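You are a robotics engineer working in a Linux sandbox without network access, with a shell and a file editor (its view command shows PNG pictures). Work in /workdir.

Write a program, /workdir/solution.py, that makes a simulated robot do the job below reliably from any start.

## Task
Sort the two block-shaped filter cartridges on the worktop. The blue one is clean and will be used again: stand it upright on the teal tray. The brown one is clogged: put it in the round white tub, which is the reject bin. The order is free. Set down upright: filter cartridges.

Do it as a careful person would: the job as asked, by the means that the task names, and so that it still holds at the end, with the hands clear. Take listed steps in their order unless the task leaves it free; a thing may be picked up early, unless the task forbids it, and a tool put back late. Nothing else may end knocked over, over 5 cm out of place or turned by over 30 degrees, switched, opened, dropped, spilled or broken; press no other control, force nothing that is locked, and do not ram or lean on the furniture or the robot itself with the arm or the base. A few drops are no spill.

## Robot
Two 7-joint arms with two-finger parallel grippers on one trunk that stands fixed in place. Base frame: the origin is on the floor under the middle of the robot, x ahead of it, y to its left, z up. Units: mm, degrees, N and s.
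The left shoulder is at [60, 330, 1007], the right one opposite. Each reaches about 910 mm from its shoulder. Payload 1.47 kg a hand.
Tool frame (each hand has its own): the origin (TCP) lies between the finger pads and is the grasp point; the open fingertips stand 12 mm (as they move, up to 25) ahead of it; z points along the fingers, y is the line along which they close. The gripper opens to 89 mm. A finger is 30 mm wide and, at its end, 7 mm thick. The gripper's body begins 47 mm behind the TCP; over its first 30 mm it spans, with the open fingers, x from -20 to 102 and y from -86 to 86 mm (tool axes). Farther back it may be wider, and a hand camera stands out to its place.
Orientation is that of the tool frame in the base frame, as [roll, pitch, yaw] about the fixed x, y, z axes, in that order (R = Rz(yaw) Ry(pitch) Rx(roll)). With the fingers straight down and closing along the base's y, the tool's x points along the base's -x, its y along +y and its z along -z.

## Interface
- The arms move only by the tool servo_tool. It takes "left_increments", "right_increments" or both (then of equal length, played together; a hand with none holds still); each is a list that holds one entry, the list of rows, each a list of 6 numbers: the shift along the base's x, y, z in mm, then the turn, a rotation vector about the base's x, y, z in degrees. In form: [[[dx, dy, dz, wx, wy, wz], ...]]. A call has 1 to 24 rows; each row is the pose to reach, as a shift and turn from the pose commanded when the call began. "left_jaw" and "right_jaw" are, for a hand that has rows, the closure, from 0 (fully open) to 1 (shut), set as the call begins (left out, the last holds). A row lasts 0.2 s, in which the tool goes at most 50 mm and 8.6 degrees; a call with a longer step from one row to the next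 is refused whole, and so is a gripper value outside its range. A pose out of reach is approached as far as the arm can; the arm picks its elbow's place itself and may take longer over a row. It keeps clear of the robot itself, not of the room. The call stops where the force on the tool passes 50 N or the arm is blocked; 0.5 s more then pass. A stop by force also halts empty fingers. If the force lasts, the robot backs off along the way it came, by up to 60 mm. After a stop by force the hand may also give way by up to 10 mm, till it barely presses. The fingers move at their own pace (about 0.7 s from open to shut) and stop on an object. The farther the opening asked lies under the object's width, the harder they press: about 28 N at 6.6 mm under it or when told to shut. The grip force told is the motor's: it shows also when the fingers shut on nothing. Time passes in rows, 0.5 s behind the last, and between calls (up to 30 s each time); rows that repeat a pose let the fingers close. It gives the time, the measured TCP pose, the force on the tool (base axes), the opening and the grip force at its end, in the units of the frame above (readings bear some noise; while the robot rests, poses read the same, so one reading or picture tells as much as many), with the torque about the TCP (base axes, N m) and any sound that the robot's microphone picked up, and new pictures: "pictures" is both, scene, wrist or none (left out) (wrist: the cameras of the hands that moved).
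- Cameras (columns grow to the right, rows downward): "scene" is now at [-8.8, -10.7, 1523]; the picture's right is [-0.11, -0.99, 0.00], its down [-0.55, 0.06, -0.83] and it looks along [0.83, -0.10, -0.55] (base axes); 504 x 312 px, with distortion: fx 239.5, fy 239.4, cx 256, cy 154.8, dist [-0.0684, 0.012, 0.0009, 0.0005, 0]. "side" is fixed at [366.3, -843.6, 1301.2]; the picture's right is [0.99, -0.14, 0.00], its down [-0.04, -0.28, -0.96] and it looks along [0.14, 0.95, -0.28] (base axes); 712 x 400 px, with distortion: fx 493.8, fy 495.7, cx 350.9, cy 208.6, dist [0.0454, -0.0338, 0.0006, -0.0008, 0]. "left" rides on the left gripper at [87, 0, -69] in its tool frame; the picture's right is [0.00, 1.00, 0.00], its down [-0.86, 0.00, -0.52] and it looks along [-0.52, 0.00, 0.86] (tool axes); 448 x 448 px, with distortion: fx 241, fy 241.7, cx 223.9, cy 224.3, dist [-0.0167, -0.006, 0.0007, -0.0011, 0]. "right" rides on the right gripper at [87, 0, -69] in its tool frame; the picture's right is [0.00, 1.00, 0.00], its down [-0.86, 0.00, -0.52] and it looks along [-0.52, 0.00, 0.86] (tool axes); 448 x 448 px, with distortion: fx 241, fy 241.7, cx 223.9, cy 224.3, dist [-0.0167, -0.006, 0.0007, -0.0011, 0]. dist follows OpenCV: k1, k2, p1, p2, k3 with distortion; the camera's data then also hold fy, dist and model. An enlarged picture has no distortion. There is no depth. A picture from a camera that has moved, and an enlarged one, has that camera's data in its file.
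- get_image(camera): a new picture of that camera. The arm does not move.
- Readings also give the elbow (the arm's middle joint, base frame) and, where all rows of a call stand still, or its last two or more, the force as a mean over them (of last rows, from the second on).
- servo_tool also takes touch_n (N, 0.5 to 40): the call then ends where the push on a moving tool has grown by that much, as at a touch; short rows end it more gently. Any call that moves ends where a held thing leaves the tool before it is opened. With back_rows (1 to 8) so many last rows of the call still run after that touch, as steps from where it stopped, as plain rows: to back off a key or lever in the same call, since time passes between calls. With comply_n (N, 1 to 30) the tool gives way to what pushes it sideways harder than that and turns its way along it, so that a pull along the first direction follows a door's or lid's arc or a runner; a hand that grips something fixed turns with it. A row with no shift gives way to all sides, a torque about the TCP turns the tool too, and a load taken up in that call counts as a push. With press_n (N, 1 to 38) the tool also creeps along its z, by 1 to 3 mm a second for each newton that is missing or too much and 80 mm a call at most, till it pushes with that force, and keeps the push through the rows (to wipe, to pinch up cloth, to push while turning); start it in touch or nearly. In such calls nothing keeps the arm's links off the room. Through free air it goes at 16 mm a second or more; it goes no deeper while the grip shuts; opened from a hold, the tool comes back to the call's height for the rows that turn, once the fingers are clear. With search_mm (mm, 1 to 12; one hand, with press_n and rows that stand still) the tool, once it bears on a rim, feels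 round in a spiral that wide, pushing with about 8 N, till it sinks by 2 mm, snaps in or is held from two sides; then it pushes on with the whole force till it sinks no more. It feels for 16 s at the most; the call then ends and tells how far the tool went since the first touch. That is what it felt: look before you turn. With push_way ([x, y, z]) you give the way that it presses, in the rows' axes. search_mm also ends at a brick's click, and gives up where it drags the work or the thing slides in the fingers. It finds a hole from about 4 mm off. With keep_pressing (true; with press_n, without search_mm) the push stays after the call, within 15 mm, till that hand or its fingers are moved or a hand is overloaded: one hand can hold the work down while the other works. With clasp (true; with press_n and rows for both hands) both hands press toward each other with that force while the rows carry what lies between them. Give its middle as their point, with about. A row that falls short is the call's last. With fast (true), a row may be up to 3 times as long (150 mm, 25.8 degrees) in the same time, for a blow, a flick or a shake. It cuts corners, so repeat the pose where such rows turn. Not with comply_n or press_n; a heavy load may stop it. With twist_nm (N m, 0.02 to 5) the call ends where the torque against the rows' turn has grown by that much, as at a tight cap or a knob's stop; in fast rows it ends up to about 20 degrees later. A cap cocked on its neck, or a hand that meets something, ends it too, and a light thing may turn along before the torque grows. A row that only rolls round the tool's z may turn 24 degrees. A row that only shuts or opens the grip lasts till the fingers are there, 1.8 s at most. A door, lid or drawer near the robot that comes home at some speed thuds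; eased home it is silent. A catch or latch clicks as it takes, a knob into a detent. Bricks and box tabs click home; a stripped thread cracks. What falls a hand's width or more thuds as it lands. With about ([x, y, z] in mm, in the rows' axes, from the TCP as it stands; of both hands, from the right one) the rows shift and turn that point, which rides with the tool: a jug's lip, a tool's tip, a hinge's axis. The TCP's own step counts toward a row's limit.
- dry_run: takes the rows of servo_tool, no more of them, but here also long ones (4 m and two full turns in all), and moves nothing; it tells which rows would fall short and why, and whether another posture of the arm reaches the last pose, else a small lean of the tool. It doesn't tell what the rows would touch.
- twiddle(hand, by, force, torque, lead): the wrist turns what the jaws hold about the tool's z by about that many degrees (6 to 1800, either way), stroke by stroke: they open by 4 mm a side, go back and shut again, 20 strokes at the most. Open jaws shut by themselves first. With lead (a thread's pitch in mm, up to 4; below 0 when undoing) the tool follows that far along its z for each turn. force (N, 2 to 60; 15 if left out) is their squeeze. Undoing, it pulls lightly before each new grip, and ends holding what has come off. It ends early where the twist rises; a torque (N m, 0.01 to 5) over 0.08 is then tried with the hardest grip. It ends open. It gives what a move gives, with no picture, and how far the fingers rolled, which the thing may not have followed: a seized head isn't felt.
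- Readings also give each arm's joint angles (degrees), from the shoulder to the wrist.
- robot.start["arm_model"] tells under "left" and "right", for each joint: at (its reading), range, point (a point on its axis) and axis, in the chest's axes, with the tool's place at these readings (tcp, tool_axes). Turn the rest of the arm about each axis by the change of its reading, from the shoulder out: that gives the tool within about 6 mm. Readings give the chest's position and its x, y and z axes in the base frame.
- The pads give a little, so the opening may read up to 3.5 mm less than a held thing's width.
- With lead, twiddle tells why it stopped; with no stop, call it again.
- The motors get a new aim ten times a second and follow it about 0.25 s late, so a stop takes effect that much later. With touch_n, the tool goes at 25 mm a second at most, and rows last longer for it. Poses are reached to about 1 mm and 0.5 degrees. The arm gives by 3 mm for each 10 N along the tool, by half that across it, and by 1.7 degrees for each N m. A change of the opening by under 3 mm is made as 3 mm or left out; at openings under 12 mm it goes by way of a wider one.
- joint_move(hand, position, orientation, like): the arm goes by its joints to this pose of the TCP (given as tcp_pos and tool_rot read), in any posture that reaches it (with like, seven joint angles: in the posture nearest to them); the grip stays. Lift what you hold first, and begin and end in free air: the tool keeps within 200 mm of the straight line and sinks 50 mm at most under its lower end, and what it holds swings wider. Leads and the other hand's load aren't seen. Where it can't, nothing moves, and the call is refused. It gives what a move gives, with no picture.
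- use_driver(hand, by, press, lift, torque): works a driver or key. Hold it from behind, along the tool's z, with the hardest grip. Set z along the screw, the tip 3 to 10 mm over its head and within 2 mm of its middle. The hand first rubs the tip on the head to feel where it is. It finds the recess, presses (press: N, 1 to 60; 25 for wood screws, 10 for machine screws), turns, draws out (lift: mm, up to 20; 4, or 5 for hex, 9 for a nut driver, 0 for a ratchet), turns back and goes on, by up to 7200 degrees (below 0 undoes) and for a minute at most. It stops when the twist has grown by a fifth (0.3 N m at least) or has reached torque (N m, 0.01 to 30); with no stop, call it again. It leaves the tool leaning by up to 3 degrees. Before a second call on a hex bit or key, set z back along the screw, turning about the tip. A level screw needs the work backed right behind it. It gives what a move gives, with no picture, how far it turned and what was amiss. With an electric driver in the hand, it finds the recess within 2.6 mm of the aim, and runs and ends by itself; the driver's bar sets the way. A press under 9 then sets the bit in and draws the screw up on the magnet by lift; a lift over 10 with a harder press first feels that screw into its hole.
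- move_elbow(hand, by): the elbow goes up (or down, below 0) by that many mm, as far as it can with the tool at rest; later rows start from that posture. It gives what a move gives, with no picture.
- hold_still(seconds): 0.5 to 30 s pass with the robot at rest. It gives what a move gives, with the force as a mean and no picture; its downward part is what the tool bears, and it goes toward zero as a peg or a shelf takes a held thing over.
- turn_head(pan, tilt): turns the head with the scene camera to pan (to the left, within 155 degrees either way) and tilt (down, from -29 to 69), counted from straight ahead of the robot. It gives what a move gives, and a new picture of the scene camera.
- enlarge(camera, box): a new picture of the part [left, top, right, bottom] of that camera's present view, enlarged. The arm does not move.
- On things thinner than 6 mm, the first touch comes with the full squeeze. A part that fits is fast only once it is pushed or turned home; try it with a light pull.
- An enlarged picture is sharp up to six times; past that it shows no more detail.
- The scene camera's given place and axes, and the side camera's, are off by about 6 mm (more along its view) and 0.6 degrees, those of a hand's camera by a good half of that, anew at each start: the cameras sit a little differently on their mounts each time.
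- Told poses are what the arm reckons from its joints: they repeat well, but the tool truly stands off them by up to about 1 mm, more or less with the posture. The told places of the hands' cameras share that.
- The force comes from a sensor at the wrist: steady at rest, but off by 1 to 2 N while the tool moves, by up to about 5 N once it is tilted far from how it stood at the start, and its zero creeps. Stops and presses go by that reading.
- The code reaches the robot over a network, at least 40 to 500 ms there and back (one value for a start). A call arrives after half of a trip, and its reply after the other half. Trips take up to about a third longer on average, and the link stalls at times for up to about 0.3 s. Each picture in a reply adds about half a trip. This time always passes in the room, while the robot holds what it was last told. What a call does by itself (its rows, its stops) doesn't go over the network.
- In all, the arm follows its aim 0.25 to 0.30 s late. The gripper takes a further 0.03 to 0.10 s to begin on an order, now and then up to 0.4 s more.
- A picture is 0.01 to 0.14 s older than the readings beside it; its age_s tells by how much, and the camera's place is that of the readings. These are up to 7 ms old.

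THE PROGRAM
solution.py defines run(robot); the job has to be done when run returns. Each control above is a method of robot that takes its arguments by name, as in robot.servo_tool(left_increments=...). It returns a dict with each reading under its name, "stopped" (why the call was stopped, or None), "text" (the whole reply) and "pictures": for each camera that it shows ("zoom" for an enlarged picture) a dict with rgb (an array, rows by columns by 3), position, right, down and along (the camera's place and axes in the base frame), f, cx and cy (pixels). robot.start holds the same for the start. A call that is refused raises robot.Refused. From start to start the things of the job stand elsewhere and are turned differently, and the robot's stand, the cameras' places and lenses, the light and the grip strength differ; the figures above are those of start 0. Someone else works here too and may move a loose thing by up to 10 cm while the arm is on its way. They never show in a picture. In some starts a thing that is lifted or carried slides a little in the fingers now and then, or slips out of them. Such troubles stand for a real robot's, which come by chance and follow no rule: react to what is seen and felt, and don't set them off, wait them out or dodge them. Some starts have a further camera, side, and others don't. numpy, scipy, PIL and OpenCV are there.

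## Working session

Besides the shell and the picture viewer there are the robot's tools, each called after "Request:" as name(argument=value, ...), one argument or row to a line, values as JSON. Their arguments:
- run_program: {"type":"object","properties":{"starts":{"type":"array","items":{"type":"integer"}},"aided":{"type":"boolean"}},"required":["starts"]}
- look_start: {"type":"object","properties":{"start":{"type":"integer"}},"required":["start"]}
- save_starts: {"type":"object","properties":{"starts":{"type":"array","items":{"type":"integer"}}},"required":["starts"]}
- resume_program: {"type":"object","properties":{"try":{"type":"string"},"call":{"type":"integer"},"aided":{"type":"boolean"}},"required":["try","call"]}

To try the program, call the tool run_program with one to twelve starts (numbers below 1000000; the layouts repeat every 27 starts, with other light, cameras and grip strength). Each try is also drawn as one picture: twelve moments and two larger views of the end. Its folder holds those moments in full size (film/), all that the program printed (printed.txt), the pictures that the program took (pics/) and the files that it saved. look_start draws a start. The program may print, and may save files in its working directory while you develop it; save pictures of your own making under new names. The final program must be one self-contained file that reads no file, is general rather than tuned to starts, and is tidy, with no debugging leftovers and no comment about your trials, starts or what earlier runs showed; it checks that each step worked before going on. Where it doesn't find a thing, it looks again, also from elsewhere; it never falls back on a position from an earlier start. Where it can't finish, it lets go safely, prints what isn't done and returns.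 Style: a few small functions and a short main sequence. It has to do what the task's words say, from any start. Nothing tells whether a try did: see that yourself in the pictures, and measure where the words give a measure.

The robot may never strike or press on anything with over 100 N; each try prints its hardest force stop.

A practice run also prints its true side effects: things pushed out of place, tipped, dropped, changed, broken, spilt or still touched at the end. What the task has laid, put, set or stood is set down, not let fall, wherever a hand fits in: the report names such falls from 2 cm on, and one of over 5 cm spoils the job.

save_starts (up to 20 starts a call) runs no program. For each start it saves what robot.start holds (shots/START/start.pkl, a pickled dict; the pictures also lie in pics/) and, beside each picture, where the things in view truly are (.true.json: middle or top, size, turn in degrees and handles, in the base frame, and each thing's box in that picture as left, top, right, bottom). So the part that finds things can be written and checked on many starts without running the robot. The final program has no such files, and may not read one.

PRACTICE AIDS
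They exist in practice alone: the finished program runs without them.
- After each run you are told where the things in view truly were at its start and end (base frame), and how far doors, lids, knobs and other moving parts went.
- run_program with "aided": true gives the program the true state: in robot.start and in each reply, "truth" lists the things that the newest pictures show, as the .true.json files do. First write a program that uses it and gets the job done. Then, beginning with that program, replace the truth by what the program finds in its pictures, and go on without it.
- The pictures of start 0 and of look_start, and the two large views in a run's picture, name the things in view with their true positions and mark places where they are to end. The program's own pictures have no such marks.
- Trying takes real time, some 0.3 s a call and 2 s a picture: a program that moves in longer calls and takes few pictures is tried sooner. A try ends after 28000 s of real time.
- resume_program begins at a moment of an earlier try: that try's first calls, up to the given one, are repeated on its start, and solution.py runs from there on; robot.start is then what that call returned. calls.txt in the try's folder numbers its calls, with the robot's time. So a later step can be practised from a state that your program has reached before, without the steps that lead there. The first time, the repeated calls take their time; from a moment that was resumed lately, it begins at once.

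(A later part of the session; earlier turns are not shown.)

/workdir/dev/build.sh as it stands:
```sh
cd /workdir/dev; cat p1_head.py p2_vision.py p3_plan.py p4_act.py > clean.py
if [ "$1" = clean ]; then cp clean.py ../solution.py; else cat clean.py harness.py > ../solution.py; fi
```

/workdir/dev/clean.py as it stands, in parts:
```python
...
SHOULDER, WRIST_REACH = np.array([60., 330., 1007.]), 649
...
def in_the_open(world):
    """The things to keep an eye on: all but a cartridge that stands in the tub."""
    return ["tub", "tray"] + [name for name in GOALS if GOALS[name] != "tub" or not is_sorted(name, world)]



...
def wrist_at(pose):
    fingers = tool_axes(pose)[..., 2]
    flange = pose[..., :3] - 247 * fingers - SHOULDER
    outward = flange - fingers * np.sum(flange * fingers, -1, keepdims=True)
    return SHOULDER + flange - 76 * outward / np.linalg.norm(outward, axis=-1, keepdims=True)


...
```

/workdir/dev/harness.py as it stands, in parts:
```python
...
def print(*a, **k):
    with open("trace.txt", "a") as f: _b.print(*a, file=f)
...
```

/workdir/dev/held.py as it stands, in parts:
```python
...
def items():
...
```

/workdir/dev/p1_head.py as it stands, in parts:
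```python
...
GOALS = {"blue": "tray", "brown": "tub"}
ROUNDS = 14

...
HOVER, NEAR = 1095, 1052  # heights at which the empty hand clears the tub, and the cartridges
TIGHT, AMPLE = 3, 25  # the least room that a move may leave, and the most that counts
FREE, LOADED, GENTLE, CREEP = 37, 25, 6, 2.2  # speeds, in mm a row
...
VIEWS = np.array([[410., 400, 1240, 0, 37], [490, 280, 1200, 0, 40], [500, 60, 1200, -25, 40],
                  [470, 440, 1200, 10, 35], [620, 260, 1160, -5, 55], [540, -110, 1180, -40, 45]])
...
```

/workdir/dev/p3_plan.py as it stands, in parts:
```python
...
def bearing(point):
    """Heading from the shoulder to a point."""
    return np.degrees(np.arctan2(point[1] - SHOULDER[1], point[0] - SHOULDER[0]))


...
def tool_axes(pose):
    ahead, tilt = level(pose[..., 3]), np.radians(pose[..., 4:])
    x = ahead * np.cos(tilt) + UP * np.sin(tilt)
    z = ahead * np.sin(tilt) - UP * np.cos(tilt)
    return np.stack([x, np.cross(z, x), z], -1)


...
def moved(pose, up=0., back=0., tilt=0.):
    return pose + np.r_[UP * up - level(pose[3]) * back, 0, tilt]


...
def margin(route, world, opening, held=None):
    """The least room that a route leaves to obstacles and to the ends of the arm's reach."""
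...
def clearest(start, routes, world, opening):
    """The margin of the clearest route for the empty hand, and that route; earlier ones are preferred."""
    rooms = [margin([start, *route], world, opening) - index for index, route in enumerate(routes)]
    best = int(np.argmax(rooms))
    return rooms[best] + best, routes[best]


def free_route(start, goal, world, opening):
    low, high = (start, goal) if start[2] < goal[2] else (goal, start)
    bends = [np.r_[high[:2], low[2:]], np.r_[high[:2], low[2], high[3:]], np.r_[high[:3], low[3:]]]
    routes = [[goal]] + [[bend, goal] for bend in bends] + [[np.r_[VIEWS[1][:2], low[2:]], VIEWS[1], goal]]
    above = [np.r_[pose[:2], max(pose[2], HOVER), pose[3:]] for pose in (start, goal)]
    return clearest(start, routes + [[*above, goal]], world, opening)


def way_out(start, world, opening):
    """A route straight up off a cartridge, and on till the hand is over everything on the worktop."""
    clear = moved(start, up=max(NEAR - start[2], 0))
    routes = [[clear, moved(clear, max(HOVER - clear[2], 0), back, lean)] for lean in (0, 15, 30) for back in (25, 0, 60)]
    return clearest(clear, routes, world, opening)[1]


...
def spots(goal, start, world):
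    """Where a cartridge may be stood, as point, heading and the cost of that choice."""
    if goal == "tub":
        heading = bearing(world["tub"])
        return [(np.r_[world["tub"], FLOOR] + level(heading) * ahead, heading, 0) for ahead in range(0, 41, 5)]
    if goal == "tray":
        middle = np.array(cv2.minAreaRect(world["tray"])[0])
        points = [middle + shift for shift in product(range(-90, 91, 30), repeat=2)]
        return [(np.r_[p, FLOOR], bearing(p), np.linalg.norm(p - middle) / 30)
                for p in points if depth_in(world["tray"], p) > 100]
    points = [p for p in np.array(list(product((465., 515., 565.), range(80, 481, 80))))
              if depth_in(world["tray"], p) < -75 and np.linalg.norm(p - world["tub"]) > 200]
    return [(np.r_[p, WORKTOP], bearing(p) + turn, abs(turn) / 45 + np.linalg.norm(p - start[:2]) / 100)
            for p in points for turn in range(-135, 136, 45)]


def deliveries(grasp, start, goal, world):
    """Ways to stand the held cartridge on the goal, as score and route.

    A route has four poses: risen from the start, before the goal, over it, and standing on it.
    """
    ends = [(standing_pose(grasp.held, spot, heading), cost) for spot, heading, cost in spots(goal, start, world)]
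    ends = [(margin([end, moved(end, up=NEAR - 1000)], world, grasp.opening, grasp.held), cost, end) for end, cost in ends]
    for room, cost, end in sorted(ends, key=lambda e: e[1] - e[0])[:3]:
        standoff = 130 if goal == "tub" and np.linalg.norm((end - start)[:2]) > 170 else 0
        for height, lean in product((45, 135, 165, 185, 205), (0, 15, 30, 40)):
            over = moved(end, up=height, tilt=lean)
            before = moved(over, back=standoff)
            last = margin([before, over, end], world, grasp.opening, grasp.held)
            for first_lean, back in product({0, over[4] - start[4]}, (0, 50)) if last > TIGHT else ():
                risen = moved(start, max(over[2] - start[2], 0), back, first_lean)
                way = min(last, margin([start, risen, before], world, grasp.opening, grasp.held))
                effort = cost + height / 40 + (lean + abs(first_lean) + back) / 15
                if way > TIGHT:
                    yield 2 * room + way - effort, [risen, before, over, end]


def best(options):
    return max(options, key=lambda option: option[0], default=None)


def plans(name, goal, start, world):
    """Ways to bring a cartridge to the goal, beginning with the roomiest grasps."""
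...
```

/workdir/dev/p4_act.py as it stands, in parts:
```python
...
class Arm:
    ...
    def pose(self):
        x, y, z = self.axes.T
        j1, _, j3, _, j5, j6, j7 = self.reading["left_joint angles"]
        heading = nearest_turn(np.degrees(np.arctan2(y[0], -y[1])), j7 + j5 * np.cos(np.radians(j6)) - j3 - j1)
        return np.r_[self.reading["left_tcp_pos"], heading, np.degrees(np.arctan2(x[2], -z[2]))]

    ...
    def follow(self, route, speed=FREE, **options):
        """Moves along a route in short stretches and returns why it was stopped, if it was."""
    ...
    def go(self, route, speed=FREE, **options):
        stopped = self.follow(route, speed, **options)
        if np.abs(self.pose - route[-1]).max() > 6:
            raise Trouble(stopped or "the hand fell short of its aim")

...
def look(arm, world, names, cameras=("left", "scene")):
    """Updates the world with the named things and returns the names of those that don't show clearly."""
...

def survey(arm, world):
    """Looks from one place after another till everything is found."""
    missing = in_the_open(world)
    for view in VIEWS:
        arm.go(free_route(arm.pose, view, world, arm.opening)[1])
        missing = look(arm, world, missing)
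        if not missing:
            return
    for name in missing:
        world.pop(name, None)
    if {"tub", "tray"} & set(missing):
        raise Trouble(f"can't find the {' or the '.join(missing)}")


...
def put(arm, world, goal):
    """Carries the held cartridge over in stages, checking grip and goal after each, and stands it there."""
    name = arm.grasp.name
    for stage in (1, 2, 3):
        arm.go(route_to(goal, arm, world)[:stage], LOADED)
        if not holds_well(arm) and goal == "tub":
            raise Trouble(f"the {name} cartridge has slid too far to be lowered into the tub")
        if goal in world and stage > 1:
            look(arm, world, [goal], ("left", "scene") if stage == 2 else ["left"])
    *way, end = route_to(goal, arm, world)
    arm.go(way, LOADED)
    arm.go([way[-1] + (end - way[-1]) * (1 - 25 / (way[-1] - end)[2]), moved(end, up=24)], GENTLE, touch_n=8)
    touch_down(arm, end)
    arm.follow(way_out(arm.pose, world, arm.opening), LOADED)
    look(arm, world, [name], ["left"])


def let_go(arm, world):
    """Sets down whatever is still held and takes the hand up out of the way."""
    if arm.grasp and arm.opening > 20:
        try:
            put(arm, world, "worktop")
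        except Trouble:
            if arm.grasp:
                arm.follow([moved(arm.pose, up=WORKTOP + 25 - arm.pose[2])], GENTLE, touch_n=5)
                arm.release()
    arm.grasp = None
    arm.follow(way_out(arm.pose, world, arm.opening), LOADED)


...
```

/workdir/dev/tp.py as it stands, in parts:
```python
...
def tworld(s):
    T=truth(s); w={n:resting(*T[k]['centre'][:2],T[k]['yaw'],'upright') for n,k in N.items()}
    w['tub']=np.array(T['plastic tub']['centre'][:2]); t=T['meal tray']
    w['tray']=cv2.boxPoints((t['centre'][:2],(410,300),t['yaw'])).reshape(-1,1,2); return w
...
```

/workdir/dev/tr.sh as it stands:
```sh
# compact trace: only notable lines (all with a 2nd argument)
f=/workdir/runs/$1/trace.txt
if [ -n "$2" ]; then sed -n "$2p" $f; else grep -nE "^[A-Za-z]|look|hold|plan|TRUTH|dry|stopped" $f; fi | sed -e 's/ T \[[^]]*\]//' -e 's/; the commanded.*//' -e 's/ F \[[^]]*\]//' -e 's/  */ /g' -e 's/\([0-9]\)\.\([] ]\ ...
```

View /workdir/runs/009_start24/film.png

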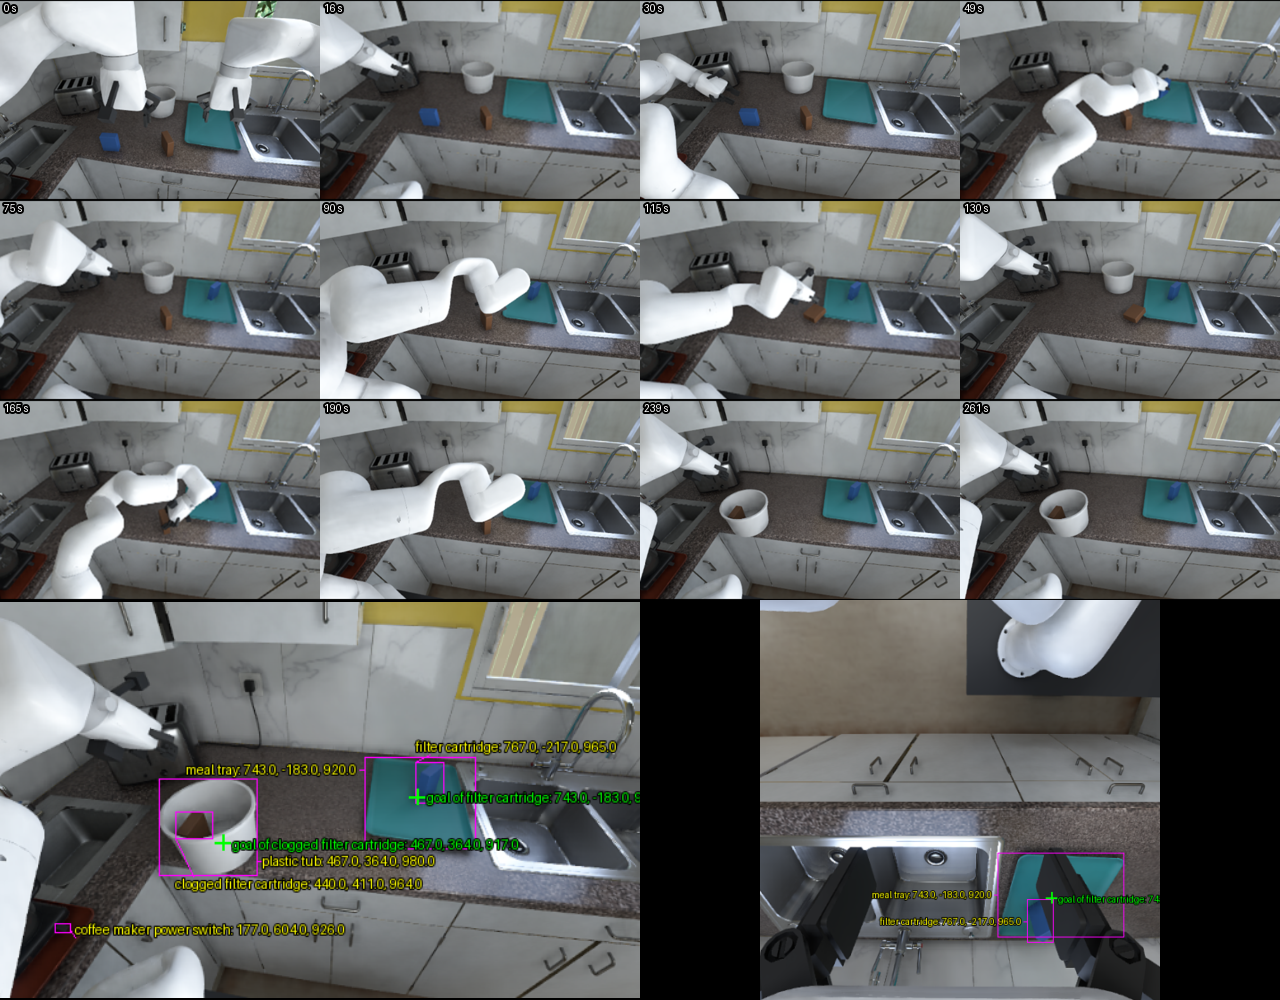

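```bash
cd /workdir; grep -n "22[6-9]\.\|230\." runs/009_start24/calls.txt | cut -c1-600; cd dev; sh build.sh; python3 -c "
from clean import *
for p in ([875,155,1042,-12,38],[878,154,1052,-12,38],[877,153,1020,-12,42],[878,154,999,-12,38],[854,160,1096,-12,38]):
    p=np.array(p,float); print(p, np.linalg.norm(wrist_at(p)-SHOULDER))
import pickle
L=pickle.load(open('../runs/009_start24/log.pkl','rb'))
for r in L:
    if 227<r['t']<231: print(r['t'], r['left_tcp_pos'], r['left_tool_rot'], r['text'][:600])
print(pickle.load(open('../shots/0/start.pkl','rb'))['arm_model']['left'])
"
```

```text
166:166 227.3 s servo_tool
167:167 228.5 s servo_tool
168:168 228.5 s get_image
169:169 230.4 s servo_tool
[ 875.  155. 1042.  -12.   38.] 647.9542200561292
[ 878.  154. 1052.  -12.   38.] 653.849680333043
[ 877.  153. 1020.  -12.   42.] 631.2458916943883
[878. 154. 999. -12.  38.] 640.2237513968652
[ 854.  160. 1096.  -12.   38.] 645.0913304274816Traceback (most recent call last):
  File "<string>", line 8, in <module>
    if 227<r['t']<231: print(r['t'], r['left_tcp_pos'], r['left_tool_rot'], r['text'][:600])
           ~^^^^^
KeyError: 't'
```

```bash
cd /workdir/dev; python3 -c "
import pickle
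print(pickle.load(open('../shots/0/start.pkl','rb'))['arm_model']['left'])
"; sed -n 160,168p ../runs/009_start24/trace.txt | cut -c1-400; cat tp.py tm.py show.py
```

```text
{'at': [55.23, -32.06, -18.13, 86.99, -11.39, 123.26, -146.58], 'range': [[-175.0, 175.0], [-116.0, 118.0], [-175.0, 175.0], [-3.0, 181.0], [-175.0, 175.0], [-95.0, 178.0], [-175.0, 175.0]], 'point': [[60.0, 330.0, 0.0], [60.0, 330.0, 0.0], [-28.7, 457.8, 248.3], [8.8, 432.4, 274.8], [221.6, 310.3, 526.1], [221.6, 310.3, 526.1], [285.0, 268.5, 429.1]], 'axis': [[0.0, 0.0, -1.0], [0.8214, 0.5703, 0.0], [0.3027, -0.4361, -0.8475], [0.6302, 0.7586, -0.1652], [-0.6981, 0.4606, -0.5482], [0.5507, 0.8347, -0.0001], [0.0003, -0.0001, 1.0]], 'slides': [False, False, False, False, False, False, False], 'tcp': [285.0, 268.5, 279.3], 'tool_axes': [[-1.0, -0.0001, 0.0003], [-0.0001, 1.0, 0.0001], [-0.0003, 0.0001, -1.0]]}
  209.9 servo [ 745  181 1182] J [ -3  10  13 105 -27  -4  24] E [ 164  324 1286] F [-2.6, 1.5, -1.2] T [-0.12, -0.2, -0.13] o 34.0 27.9 
   hold True [ 10.2   0.  -32.4]  err [1. 0. 3.] cam 0.0
   look  tub [ 5. -1.]
  212.9 servo [ 856  158 1140] J [  0  38  19  65 -22  24  12] E [ 279  314 1208] F [-2.3, 1.3, -0.5] T [-0.13, -0.17, -0.12] o 34.0 27.9 
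  214.6 servo [ 877  154 1133] J [  2  46  19  50 -21  33   9] E [ 306  302 1173] F [-1.9, 1.2, -1.2] T [-0.13, -0.22, -0.09] o 34.0 28.0 
   hold True [  9.9   0.  -32.1]  err [2. 0. 3.] cam 0.0
   look  tub [ 5. -1.]
  217.0 servo [ 878  154 1132] J [  3  47  19  49 -21  34   9] E [ 307  300 1170] F [-1.7, 1.4, -1.5] T [-0.16, -0.24, -0.11] o 34.0 27.8 
  222.6 servo [ 877  153 1020] J [  6  59  18  36 -19  48   6] E [ 333  285 1116] F [-0.9, 1.1, -1.2] T [-0.15, -0.15, -0.08] o 34.0 27.5 
import pickle,time,sys
exec(open('p1_head.py').read()+open('p2_vision.py').read()+open('p3_plan.py').read())
from col import truth
np.set_printoptions(suppress=True,precision=0,linewidth=200)
N={'blue':'filter cartridge','brown':'clogged filter cartridge'}
def tworld(s):
    T=truth(s); w={n:resting(*T[k]['centre'][:2],T[k]['yaw'],'upright') for n,k in N.items()}
    w['tub']=np.array(T['plastic tub']['centre'][:2]); t=T['meal tray']
    w['tray']=cv2.boxPoints((t['centre'][:2],(410,300),t['yaw'])).reshape(-1,1,2); return w
def wr(p): return int(np.linalg.norm(wrist_at(p)-SHOULDER))
if __name__=='__main__':
  for s in range(27):
    w=tworld(s)
    for n,g in GOALS.items():
        t0=time.time(); P=best(islice(plans(n,g,VIEWS[0],w),10))
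        if not P: print(s,n,'NONE'); continue
        sc,_,gr,ap,ro=P; o={k:v for k,v in w.items() if k!=n}
        print(s,n[:2],f'{sc:.0f}',gr.pose[2:],'w',wr(gr.pose),'pk',round(margin([ap[-1],gr.pose],o,56)),len(ap),int(ap[-1][2]),'h',*np.r_[ro[0][2],ro[0][4],ro[2][4]].round().astype(int),'end',round(margin([ro[-1]],o,56,gr.held)),'way',round(margin(ro,o,56,gr.held)),wr(ro[-1]),f'{time.time()-t0:.1f}s')
exec(open('tp.py').read().split("if __name__")[0])
def parts(route,o,h):
    P=interpolate(route,8); a=tool_axes(P).swapaxes(1,2); sp=hand_spheres(56); W=wrist_at(P)
    pts=np.concatenate([P[:,None,:3]+sp[:,:3]@a,W[:,None]],1); r=np.r_[sp[:,3],55]
    f=furniture_gap(pts)-r; st=np.linalg.norm(W-SHOULDER,axis=1)
    i,j=np.unravel_index(f.argmin(),f.shape)
    return f"F{f.min():.0f}({j},{pts[i,j,0]:.0f},{pts[i,j,2]:.0f}) T{(things_gap(pts,o)-r).min():.0f} R{st.min():.0f}-{st.max():.0f} L{things_gap(P[:,None,:3]+(h.centre+SURFACE@h.axes.T)@a-12*UP,o).min():.0f}"
for s in map(int,sys.argv[1].split(',')):
    w=tworld(s); P=best(islice(plans('brown','tub',VIEWS[0],w),10)); o={k:v for k,v in w.items() if k!='brown'}
    d=P.delivery; print(s,w['tub'],d[0],parts([lifted(P.grasp),*d[:2]],o,P.grasp.held),'|',parts(d[1:],o,P.grasp.held))
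# show.py name run:idx ... : hand pictures with mask outline and fit
import sys,pickle
exec(open('p1_head.py').read()+open('p2_vision.py').read()+open('p3_plan.py').read())
ims=[];n=sys.argv[1]
for a in sys.argv[2:]:
    run,i=a.split(':'); L=[r for r in pickle.load(open(f'../runs/{run}/log.pkl','rb')) if 'left' in r['pictures']]
    cam=L[int(i)]['pictures']['left']; im=(255*(cam['rgb'][:,:,::-1]/255.)**.75).astype(np.uint8).copy()
    B=blobs(colour_mask(cam,n),80)
    for o in B: cv2.polylines(im,[o],True,(0,255,0),1)
    if B:
        m,c=min((fit_cartridge(cam,o) for o in B[:4]),key=lambda f:f[0]); print(a,round(m,3),c and (c.rest,c.centre.round()),L[int(i)]['known'].get(n))
    ims.append(im[60:420,64:384])
cv2.imwrite('a.png',np.vstack([np.hstack(ims[i:i+4]) for i in range(0,len(ims),4)]))
```

```bash
cd /workdir; sh dev/tr.sh 009_start6 | grep -v "look tub\b.*tray" | cut -c1-150; sh dev/tr.sh 009_start8 | cut -c1-150 | tail -22
```

```text
12: plan blue->tray 98 [530 334 987 -52 38] 1 [ 645 -209 1126 -43 53] 2.1s
16: look blue up [-1 -3 0] -1 tub [-6 3]
17: plan blue->tray 101 [530 332 987 -52 38] 1 [ 645 -209 1126 -43 53] 1.4s
19: look blue up [-1 -3 0] -1
23: hold True [-11.3 -0 -26.7] err [ 1 -2 -0] cam -1.4
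25: hold True [-10.8 -0 -26.6] err [ 1 -1 -0] cam -1.4
30: hold True [ -9.6 -0 -32.7] err [ 0 -2 -1] cam -1.4
31: look tray [ 2 -3]
33: hold True [ -9.3 -0 -36.4] err [ 0 -2 -1] cam -1.4
34: look [tray MISSING]
37: 70.1 servo [ 645 -252 1003] J [ 40 52 11 50 -12 41 5] E [ 257 155 1145] o 34.1 22.7 stopped in row 14 (left hand): the force on the tool changed b
40: look blue up [-0 -1 -7] -0
47: plan brown->tub 69 [516 217 987 -82 25] 1 [ 785 196 1176 -11 65] 1.0s
55: look brown up [-0 -2 0] 0 tub [-6 3]
56: plan brown->tub 75 [516 213 987 -83 25] 1 [ 781 200 1176 -10 65] 1.1s
58: look brown up [-0 -2 0] 0
62: hold False [ 7.7 -0 -56.4] err [ 1 -3 -6] cam -1.4
63: 115.8 servo [ 515 217 1011] J [ 26 -6 -22 120 25 63 -89] E [ 83 340 1304] o 34.1 23.4 stopped in row 8 (left hand): the force on the tool changed 
65:Starting over: the brown cartridge slid in the fingers and was set down for a new grip.
74: plan brown->tub 69 [514 220 987 -82 25] 1 [ 785 196 1176 -11 65] 1.0s
81: look brown up [-1 -1 0] 0 tub [-6 1]
82: plan brown->tub 75 [515 216 987 -83 25] 1 [ 781 198 1176 -10 65] 1.2s
84: look brown up [-0 -2 0] 0
88: hold False [ 6.5 0 -58.4] err [ 1 -2 -4] cam -1.7
89: 157.4 servo [ 514 221 1015] J [ 25 -7 -21 120 25 64 -90] E [ 81 341 1304] o 34.1 22.9 stopped in row 6 (left hand): the force on the tool changed 
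91: TRUTH brown ([514.0, 216.0, 960.0], -83.0, 0)
92:Starting over: the brown cartridge slid in the fingers and was set down for a new grip.
100: plan brown->tub 69 [513 225 987 -82 25] 1 [ 785 196 1176 -11 65] 1.0s
107: look brown up [-0 -2 0] -0 tub [-6 3]
108: plan brown->tub 75 [513 221 987 -83 25] 1 [ 781 200 1176 -10 65] 1.2s
110: look brown up [-0 -2 0] -0
114: hold True [ -7.3 -0 -28.1] err [-0 -2 -1] cam -1.1
117: hold True [ -6.7 -0 -26.2] err [ 1 -2 -0] cam -1.1
118: 200.8 servo [ 546 226 1177] J [ 22 -9 -21 102 29 73 -70] E [ 68 347 1304] o 0.0 16.3 stopped in row 6 (left hand): the held thing left the tool
119: TRUTH brown ([599.0, 45.0, 954.0], -147.0, 88)
120:Starting over: stopped in row 6 (left hand): the held thing left the tool
122: TRUTH brown ([592.0, 48.0, 952.0], -23.0, 90)
127: plan brown->worktop 74 [582 34 974 66 45] 1 [ 473 140 1027 -68 -30] 1.0s
134: look brown on edge [-1 1 0] 89 tub [-2 1]
135: plan brown->worktop 75 [582 29 974 66 45] 1 [ 473 140 1027 -68 -30] 0.4s
137: look brown on edge [-1 1 0] 89
141: hold True [20.9 0 22 ] err [ 0 -0 -1] cam 0.4
143: hold True [20.8 0 21.7] err [-0 0 1] cam 0.4
147: 241.9 servo [ 516 90 1027] J [-14 8 44 101 -6 72 20] E [ 143 312 1292] o 0.0 16.9 stopped in row 5 (left hand): the held thing left the tool
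148: TRUTH brown ([490.0, 132.0, 927.0], -102.0, 90)
149:Starting over: stopped in row 5 (left hand): the held thing left the tool
155: plan brown->worktop 55 [469 136 936 -12 45] 1 [ 474 238 1027 -13 -45] 0.2s
159: look brown flat [ 1 -2 0] -78 tub [ 0 -3]
160: plan brown->worktop 58 [469 134 936 -12 45] 1 [ 474 238 1027 -13 -45] 0.2s
163: look brown flat [ 1 -2 0] -78
167: TRUTH brown ([480.0, 133.0, 932.0], -103.0, 84)
168: TRUTH brown ([480.0, 132.0, 927.0], -103.0, 90)
169: hold False [ 0 -44.5 -22 ] err [ 1 0 -1] cam -0.4
170: 270.9 servo [460 137 972] J [ -2 -27 31 161 -4 0 24] E [ -34 299 1288] o 0.0 17.2 stopped in row 1 (left hand): the held thing left the tool
171: TRUTH brown ([476.0, 107.0, 927.0], -103.0, 90)
173: TRUTH brown ([473.0, 89.0, 927.0], -101.0, 90)
174:Starting over: the brown cartridge slid in the fingers and was set down for a new grip.
181: plan brown->worktop 60 [453 92 936 -11 45] 1 [ 467 71 1027 -77 -45] 0.4s
187: look [tub MISSING] brown flat [ 1 -1 0] -79
188: plan brown->worktop 64 [453 92 936 -11 45] 1 [ 467 71 1027 -77 -45] 0.4s
190: TRUTH brown ([485.0, 87.0, 927.0], -101.0, 90)
191: TRUTH brown ([550.0, 80.0, 927.0], -101.0, 90)
192: look brown flat [-10 -1 0] -79
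193:Starting over: the brown cartridge isn't under the hand.
195: TRUTH brown ([572.0, 77.0, 927.0], -101.0, 90)
201: plan brown->worktop 90 [551 81 936 -12 45] 1 [ 467 71 1027 -77 -45] 0.4s
206: look brown flat [ 0 -2 0] -79 tub [ 0 -5]
207: plan brown->worktop 95 [551 79 936 -12 45] 1 [ 467 71 1027 -77 -45] 0.4s
209: look brown flat [ 0 -2 0] -79
213: TRUTH brown ([561.0, 78.0, 961.0], -101.0, 90)
214: hold True [-0 -8.5 21.9] err [ 1 -1 1] cam -1.0
216: TRUTH brown ([561.0, 78.0, 1019.0], -101.0, 90)
217: hold True [-0 -9.7 22.8] err [ 2 -1 -1] cam -1.0
219: TRUTH brown ([541.0, 73.0, 1011.0], -115.0, 71)
221: TRUTH brown ([515.0, 69.0, 1006.0], -131.0, 53)
223: TRUTH brown ([490.0, 72.0, 1004.0], -148.0, 34)
225: TRUTH brown ([470.0, 75.0, 1004.0], -164.0, 15)
227: TRUTH brown ([466.0, 77.0, 1004.0], -167.0, 12)
228: hold True [ -0 -14.7 22.4] err [-1 2 -3] cam -1.0
230: TRUTH brown ([466.0, 79.0, 1001.0], -166.0, 1)
231: hold True [ -0 -14.1 29.6] err [-1 1 -3] cam -1.0
233: TRUTH brown ([465.0, 79.0, 1007.0], -167.0, 1)
235: TRUTH brown ([466.0, 79.0, 987.0], -167.0, 1)
236: 353.1 servo [468 66 987] J [ 26 39 31 67 -37 120 -24] E [ 245 210 1207] o 84.0 23.1 stopped in row 15 (left hand): the force on the tool changed 
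237: TRUTH brown ([465.0, 79.0, 960.0], -166.0, 1)
239: TRUTH brown ([466.0, 79.0, 960.0], -167.0, 0)
241: look [brown MISSING]
250: plan brown->tub 72 [460 83 987 13 25] 1 [ 785 196 1176 -11 65] 1.7s
256: look [tub MISSING] brown up [-0 0 0] 0
257: plan brown->tub 76 [459 78 987 13 25] 1 [ 785 196 1176 -11 65] 1.6s
259: look brown up [-0 0 0] -0
263: hold False [ -9.7 0 -61.3] err [-0 -1 -2] cam 0.0
264: 400.7 servo [ 454 76 1019] J [ 26 -13 14 128 -22 51 64] E [ 39 327 1304] o 34.1 22.8 stopped in row 5 (left hand): the force on the tool changed 
266:Starting over: the brown cartridge slid in the fingers and was set down for a new grip.
273: plan brown->tub 72 [460 82 987 12 25] 1 [ 785 194 1176 -11 65] 1.6s
278: look [tub MISSING] brown up [ 1 -1 0] -0
279: plan brown->tub 76 [458 75 987 13 25] 1 [ 785 194 1176 -11 65] 1.4s
281: look brown up [ 0 -1 0] -1
285: hold False [ 10 0 -64.6] err [-1 -1 -3] cam -0.6
286: 436.6 servo [ 453 74 1023] J [ 0 -17 37 128 -11 50 56] E [ 16 298 1300] o 34.1 22.6 stopped in row 3 (left hand): the force on the tool changed b
288: TRUTH brown ([463.0, 77.0, 960.0], -168.0, 0)
289:Starting over: the brown cartridge slid in the fingers and was set down for a new grip.
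295: plan brown->tub 72 [458 82 987 12 25] 1 [ 785 194 1176 -11 65] 1.6s
301: look [tub MISSING] brown up [0 0 0] 0
302: plan brown->tub 76 [457 76 987 12 25] 1 [ 785 194 1176 -11 65] 1.7s
304: look brown up [0 0 0] -0
308: hold True [ 6.8 0 -27.5] err [ 1 -0 -0] cam -0.3
311: hold True [ 7 0 -27.7] err [ 1 -0 -1] cam -0.3
315: hold True [ 6.9 0 -27.4] err [ 1 -0 2] cam -0.3
316: look tub [ 2 -3]
319: hold True [ 4.4 0 -30.2] err [ 1 -1 0] cam -0.3
320: look [tub MISSING]
323: 499.0 servo [ 792 193 1000] J [16 38 -9 67 7 50 -3] E [ 275 276 1206] o 34.1 22.9 stopped in row 12 (left hand): the force on the tool changed by
325: TRUTH brown ([794.0, 194.0, 964.0], 169.0, 0)
328: look brown up [ 1 -2 -4] 0
58: plan blue->tray 50 [338 479 987 38 25] 1 [ 637 -123 1036 -38 25] 0.7s
60: look blue up [0 1 0] 1
64: hold True [ 7.3 0 -26.8] err [0 1 0] cam -0.0
66: hold False [ 7.4 -0 -58.1] err [-1 -0 -8] cam -0.0
68: 96.2 servo [ 431 273 1068] J [-14 -46 23 146 8 48 16] E [-106 269 1246] o 0.0 22.7 stopped in row 6 (left hand): the held thing left the tool
69: TRUTH blue ([442.0, 330.0, 960.0], -140.0, 0)
70:Starting over: stopped in row 6 (left hand): the held thing left the tool
76: look tub [-3 1] tray [ 25 -16] blue up [2 1 0] 2
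77: plan blue->tray 83 [439 327 987 42 25] 1 [ 637 -123 1036 -38 25] 1.6s
81: look [tub MISSING] blue up [1 0 0] 0
82: plan blue->tray 84 [437 326 987 40 25] 1 [ 637 -123 1036 -38 25] 1.5s
84: look blue up [1 0 0] 1
88: hold True [ -6.7 0 -26.8] err [ 1 1 -0] cam -0.3
90: hold True [ -6.8 0 -26.9] err [1 1 1] cam -0.3
95: hold True [ -4.9 0 -32.7] err [-0 0 1] cam -0.3
96: look tray [13 10]
98: hold True [ -5.2 0 -32.2] err [-0 0 1] cam -0.3
99: look [tray MISSING]
102: 138.8 servo [686 -69 999] J [ 10 42 37 68 -31 53 15] E [ 278 261 1197] o 34.1 28.1 stopped in row 13 (left hand): the force on the tool changed b
104: TRUTH blue ([691.0, -72.0, 966.0], 147.0, 0)
108: look blue up [ 1 -1 -6] 1
113: look tub [-3 1] tray [ 25 -16] blue up [ 24 -12 -6] -2
```

```bash
cd /workdir/dev; python3 - <<'EOF'
import re
def sub(f,a,b):
    s=open(f).read(); assert a in s,(f,a); open(f,'w').write(s.replace(a,b))
sub('p1_head.py','ROUNDS = 14','ROUNDS = 24')
sub('p3_plan.py','''    """A route straight up off a cartridge, and on till the hand is over everything on the worktop."""
    clear = moved(start, up=max(NEAR - start[2], 0))
    routes = [[clear, moved(clear, max(HOVER - clear[2], 0), back, lean)] for lean in (0, 15, 30) for back in (25, 0, 60)]
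    return clearest(clear, routes, world, opening)[1]
''','''    """A route up off a cartridge, in the plane of the fingers, till the hand is over everything on the worktop."""
    routes = [[moved(start, HOVER - start[2], back, lean)] for lean in (0, 10, 20, 30) for back in (0, 20, 50)]
    return clearest(start, routes, world, opening)[1]


def lookouts(world):
    """Poses from which the hand camera sees the worktop, and one from which it sees into the tub."""
    yield from VIEWS[:2]
    if "tub" in world:
        yield moved(np.r_[world["tub"], HOVER + 20, bearing(world["tub"]), 55], back=75)
    yield from VIEWS[2:]
''')
sub('p3_plan.py','''[(margin([end, moved(end, up=NEAR - 1000)], world, grasp.opening, grasp.held), cost, end) for end, cost in ends]''','''[(margin([end, moved(end, up=25)], world, grasp.opening, grasp.held), cost, end) for end, cost in ends]''')
sub('p3_plan.py','np.linalg.norm(p - middle) / 30)','np.linalg.norm(p - middle) / 8)')
sub('p4_act.py','''def survey(arm, world):
    """Looks from one place after another till everything is found."""
    missing = in_the_open(world)
    for view in VIEWS:
        arm.go(free_route(arm.pose, view, world, arm.opening)[1])
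        missing = look(arm, world, missing)
''','''def withdraw(arm, world):
    if arm.pose[2] < HOVER - 6:
        arm.go(way_out(arm.pose, world, arm.opening), LOADED)


def survey(arm, world):
    """Looks from one place after another till everything is found."""
    withdraw(arm, world)
    missing = in_the_open(world)
    for view in lookouts(world):
        room, route = free_route(arm.pose, view, world, arm.opening)
        if room >= min(margin([arm.pose], world, arm.opening), TIGHT):
            arm.go(route)
        missing = look(arm, world, missing)
''')
sub('p4_act.py','''    arm.follow(way_out(arm.pose, world, arm.opening), LOADED)
    look(arm, world, [name], ["left"])
''','''    withdraw(arm, world)
    look(arm, world, [name], ["left"])
''')
sub('p4_act.py','''    arm.grasp = None
    arm.follow(way_out(arm.pose, world, arm.opening), LOADED)
''','''    arm.grasp = None
    arm.follow(way_out(arm.pose, world, arm.opening) if arm.pose[2] < HOVER - 6 else [], LOADED)
''')
EOF
cat > tw.py <<'EOF'
exec(open('tp.py').read().split("if __name__")[0])
for s in range(27):
    w=tworld(s); out=f"{s:2d}"
    for n,g in GOALS.items():
        P=best(islice(plans(n,g,VIEWS[0],w),10)); o={k:v for k,v in w.items() if k!=n}
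        if not P: out+=' NONE'; continue
        e=P.delivery[-1]; r=way_out(e,o,56); c=e[:3]+tool_axes(e)@P.grasp.held.centre
        mid=w['tub'] if g=='tub' else w['tray'].mean(0)[0]
        out+=f" | {n} t{e[4]:.0f} z{e[2]:.0f} off{np.linalg.norm(c[:2]-mid):.0f} end{margin([e],o,56,P.grasp.held):.0f} way{margin(P.delivery,o,56,P.grasp.held):.0f} out{margin([e,*r],o,56):.0f} l{r[0][4]-e[4]:.0f} b{np.linalg.norm((r[0]-e)[:2]):.0f}"
    v=list(lookouts(w))[2]; print(out, 'view',round(free_route(VIEWS[1],v,w,56)[0]))
EOF
OMP_NUM_THREADS=1 python3 tw.py
```

```text
 0 | blue t25 z992 off0 end25 way25 out25 l0 b50 | brown t25 z992 off20 end21 way11 out21 l20 b0 view 24
 1 | blue t25 z992 off0 end25 way25 out25 l10 b50 | brown t15 z992 off10 end25 way10 out25 l30 b0 view 25
 2 | blue t55 z988 off0 end25 way13 out25 l0 b0 | brown t25 z992 off20 end21 way11 out21 l20 b0 view 25
 3 | blue t5 z992 off0 end25 way25 out25 l0 b20 | brown t25 z992 off20 end21 way11 out21 l20 b0 view 24
 4 | blue t30 z992 off30 end25 way16 out25 l10 b50 | brown t15 z992 off10 end25 way9 out25 l30 b0 view 25
 5 | blue t30 z992 off0 end25 way25 out25 l0 b50 | brown t15 z992 off10 end25 way9 out25 l30 b0 view 25
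 6 | blue t38 z992 off0 end25 way25 out25 l0 b50 | brown t25 z992 off20 end21 way11 out21 l20 b0 view 24
 7 | blue t35 z992 off0 end25 way25 out25 l0 b20 | brown t15 z992 off5 end25 way11 out25 l30 b0 view 25
 8 | blue t25 z992 off42 end25 way11 out25 l10 b50 | brown t25 z992 off15 end16 way16 out16 l20 b0 view 25
 9 | blue t15 z992 off108 end25 way21 out25 l10 b20 | brown t15 z992 off5 end25 way9 out25 l30 b0 view 25
10 | blue t70 z983 off0 end25 way21 out25 l0 b0 | brown t15 z992 off5 end25 way22 out25 l20 b20 view 21
11 | blue t30 z992 off0 end25 way25 out25 l0 b50 | brown t15 z992 off10 end25 way11 out25 l30 b0 view 25
12 | blue t15 z992 off42 end25 way25 out25 l0 b50 | brown t15 z992 off10 end25 way16 out25 l30 b0 view 25
13 | blue t35 z992 off0 end25 way25 out25 l0 b0 | brown t25 z992 off20 end21 way11 out21 l20 b0 view 24
14 | blue t30 z992 off0 end25 way25 out25 l0 b50 | brown t15 z992 off10 end25 way19 out25 l20 b50 view 24
15 | blue t35 z992 off0 end25 way25 out25 l0 b50 | brown t15 z992 off5 end25 way11 out25 l30 b0 view 25
16 | blue t30 z992 off0 end25 way24 out25 l10 b50 | brown t30 z992 off25 end14 way9 out14 l10 b0 view 23
17 | blue t30 z992 off0 end25 way23 out25 l20 b0 | brown t25 z1000 off20 end23 way10 out23 l20 b0 view 25
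18 | blue t5 z992 off67 end25 way25 out25 l0 b50 | brown t15 z992 off10 end25 way10 out25 l30 b0 view 25
19 | blue t35 z992 off42 end25 way24 out25 l10 b0 | brown t25 z992 off20 end21 way11 out21 l20 b0 view 25
20 | blue t15 z992 off30 end25 way24 out25 l0 b50 | brown t15 z992 off10 end25 way10 out25 l30 b0 view 25
21 | blue t45 z992 off0 end25 way25 out25 l0 b20 | brown t25 z992 off15 end16 way16 out16 l20 b0 view 24
22 | blue t38 z992 off42 end25 way25 out25 l10 b0 | brown t30 z992 off20 end10 way10 out10 l10 b0 view 23
23 | blue t30 z992 off0 end25 way25 out25 l10 b50 | brown t25 z992 off20 end21 way15 out21 l20 b0 view 25
24 | blue t45 z992 off30 end25 way25 out25 l0 b20 | brown t35 z1000 off25 end8 way8 out8 l10 b0 view 23
25 | blue t45 z992 off0 end25 way25 out25 l0 b20 | brown t35 z992 off30 end8 way6 out8 l10 b0 view 23
26 | blue t15 z992 off108 end25 way25 out24 l0 b20 | brown t15 z992 off5 end25 way13 out25 l30 b0 view 25
```

```bash
cd /workdir/dev; sh build.sh; python3 -c "import ast;ast.parse(open('../solution.py').read())"; grep -n "def withdraw\|def lookouts" ../solution.py
```

```text
336:def lookouts(world):
521:def withdraw(arm, world):
```

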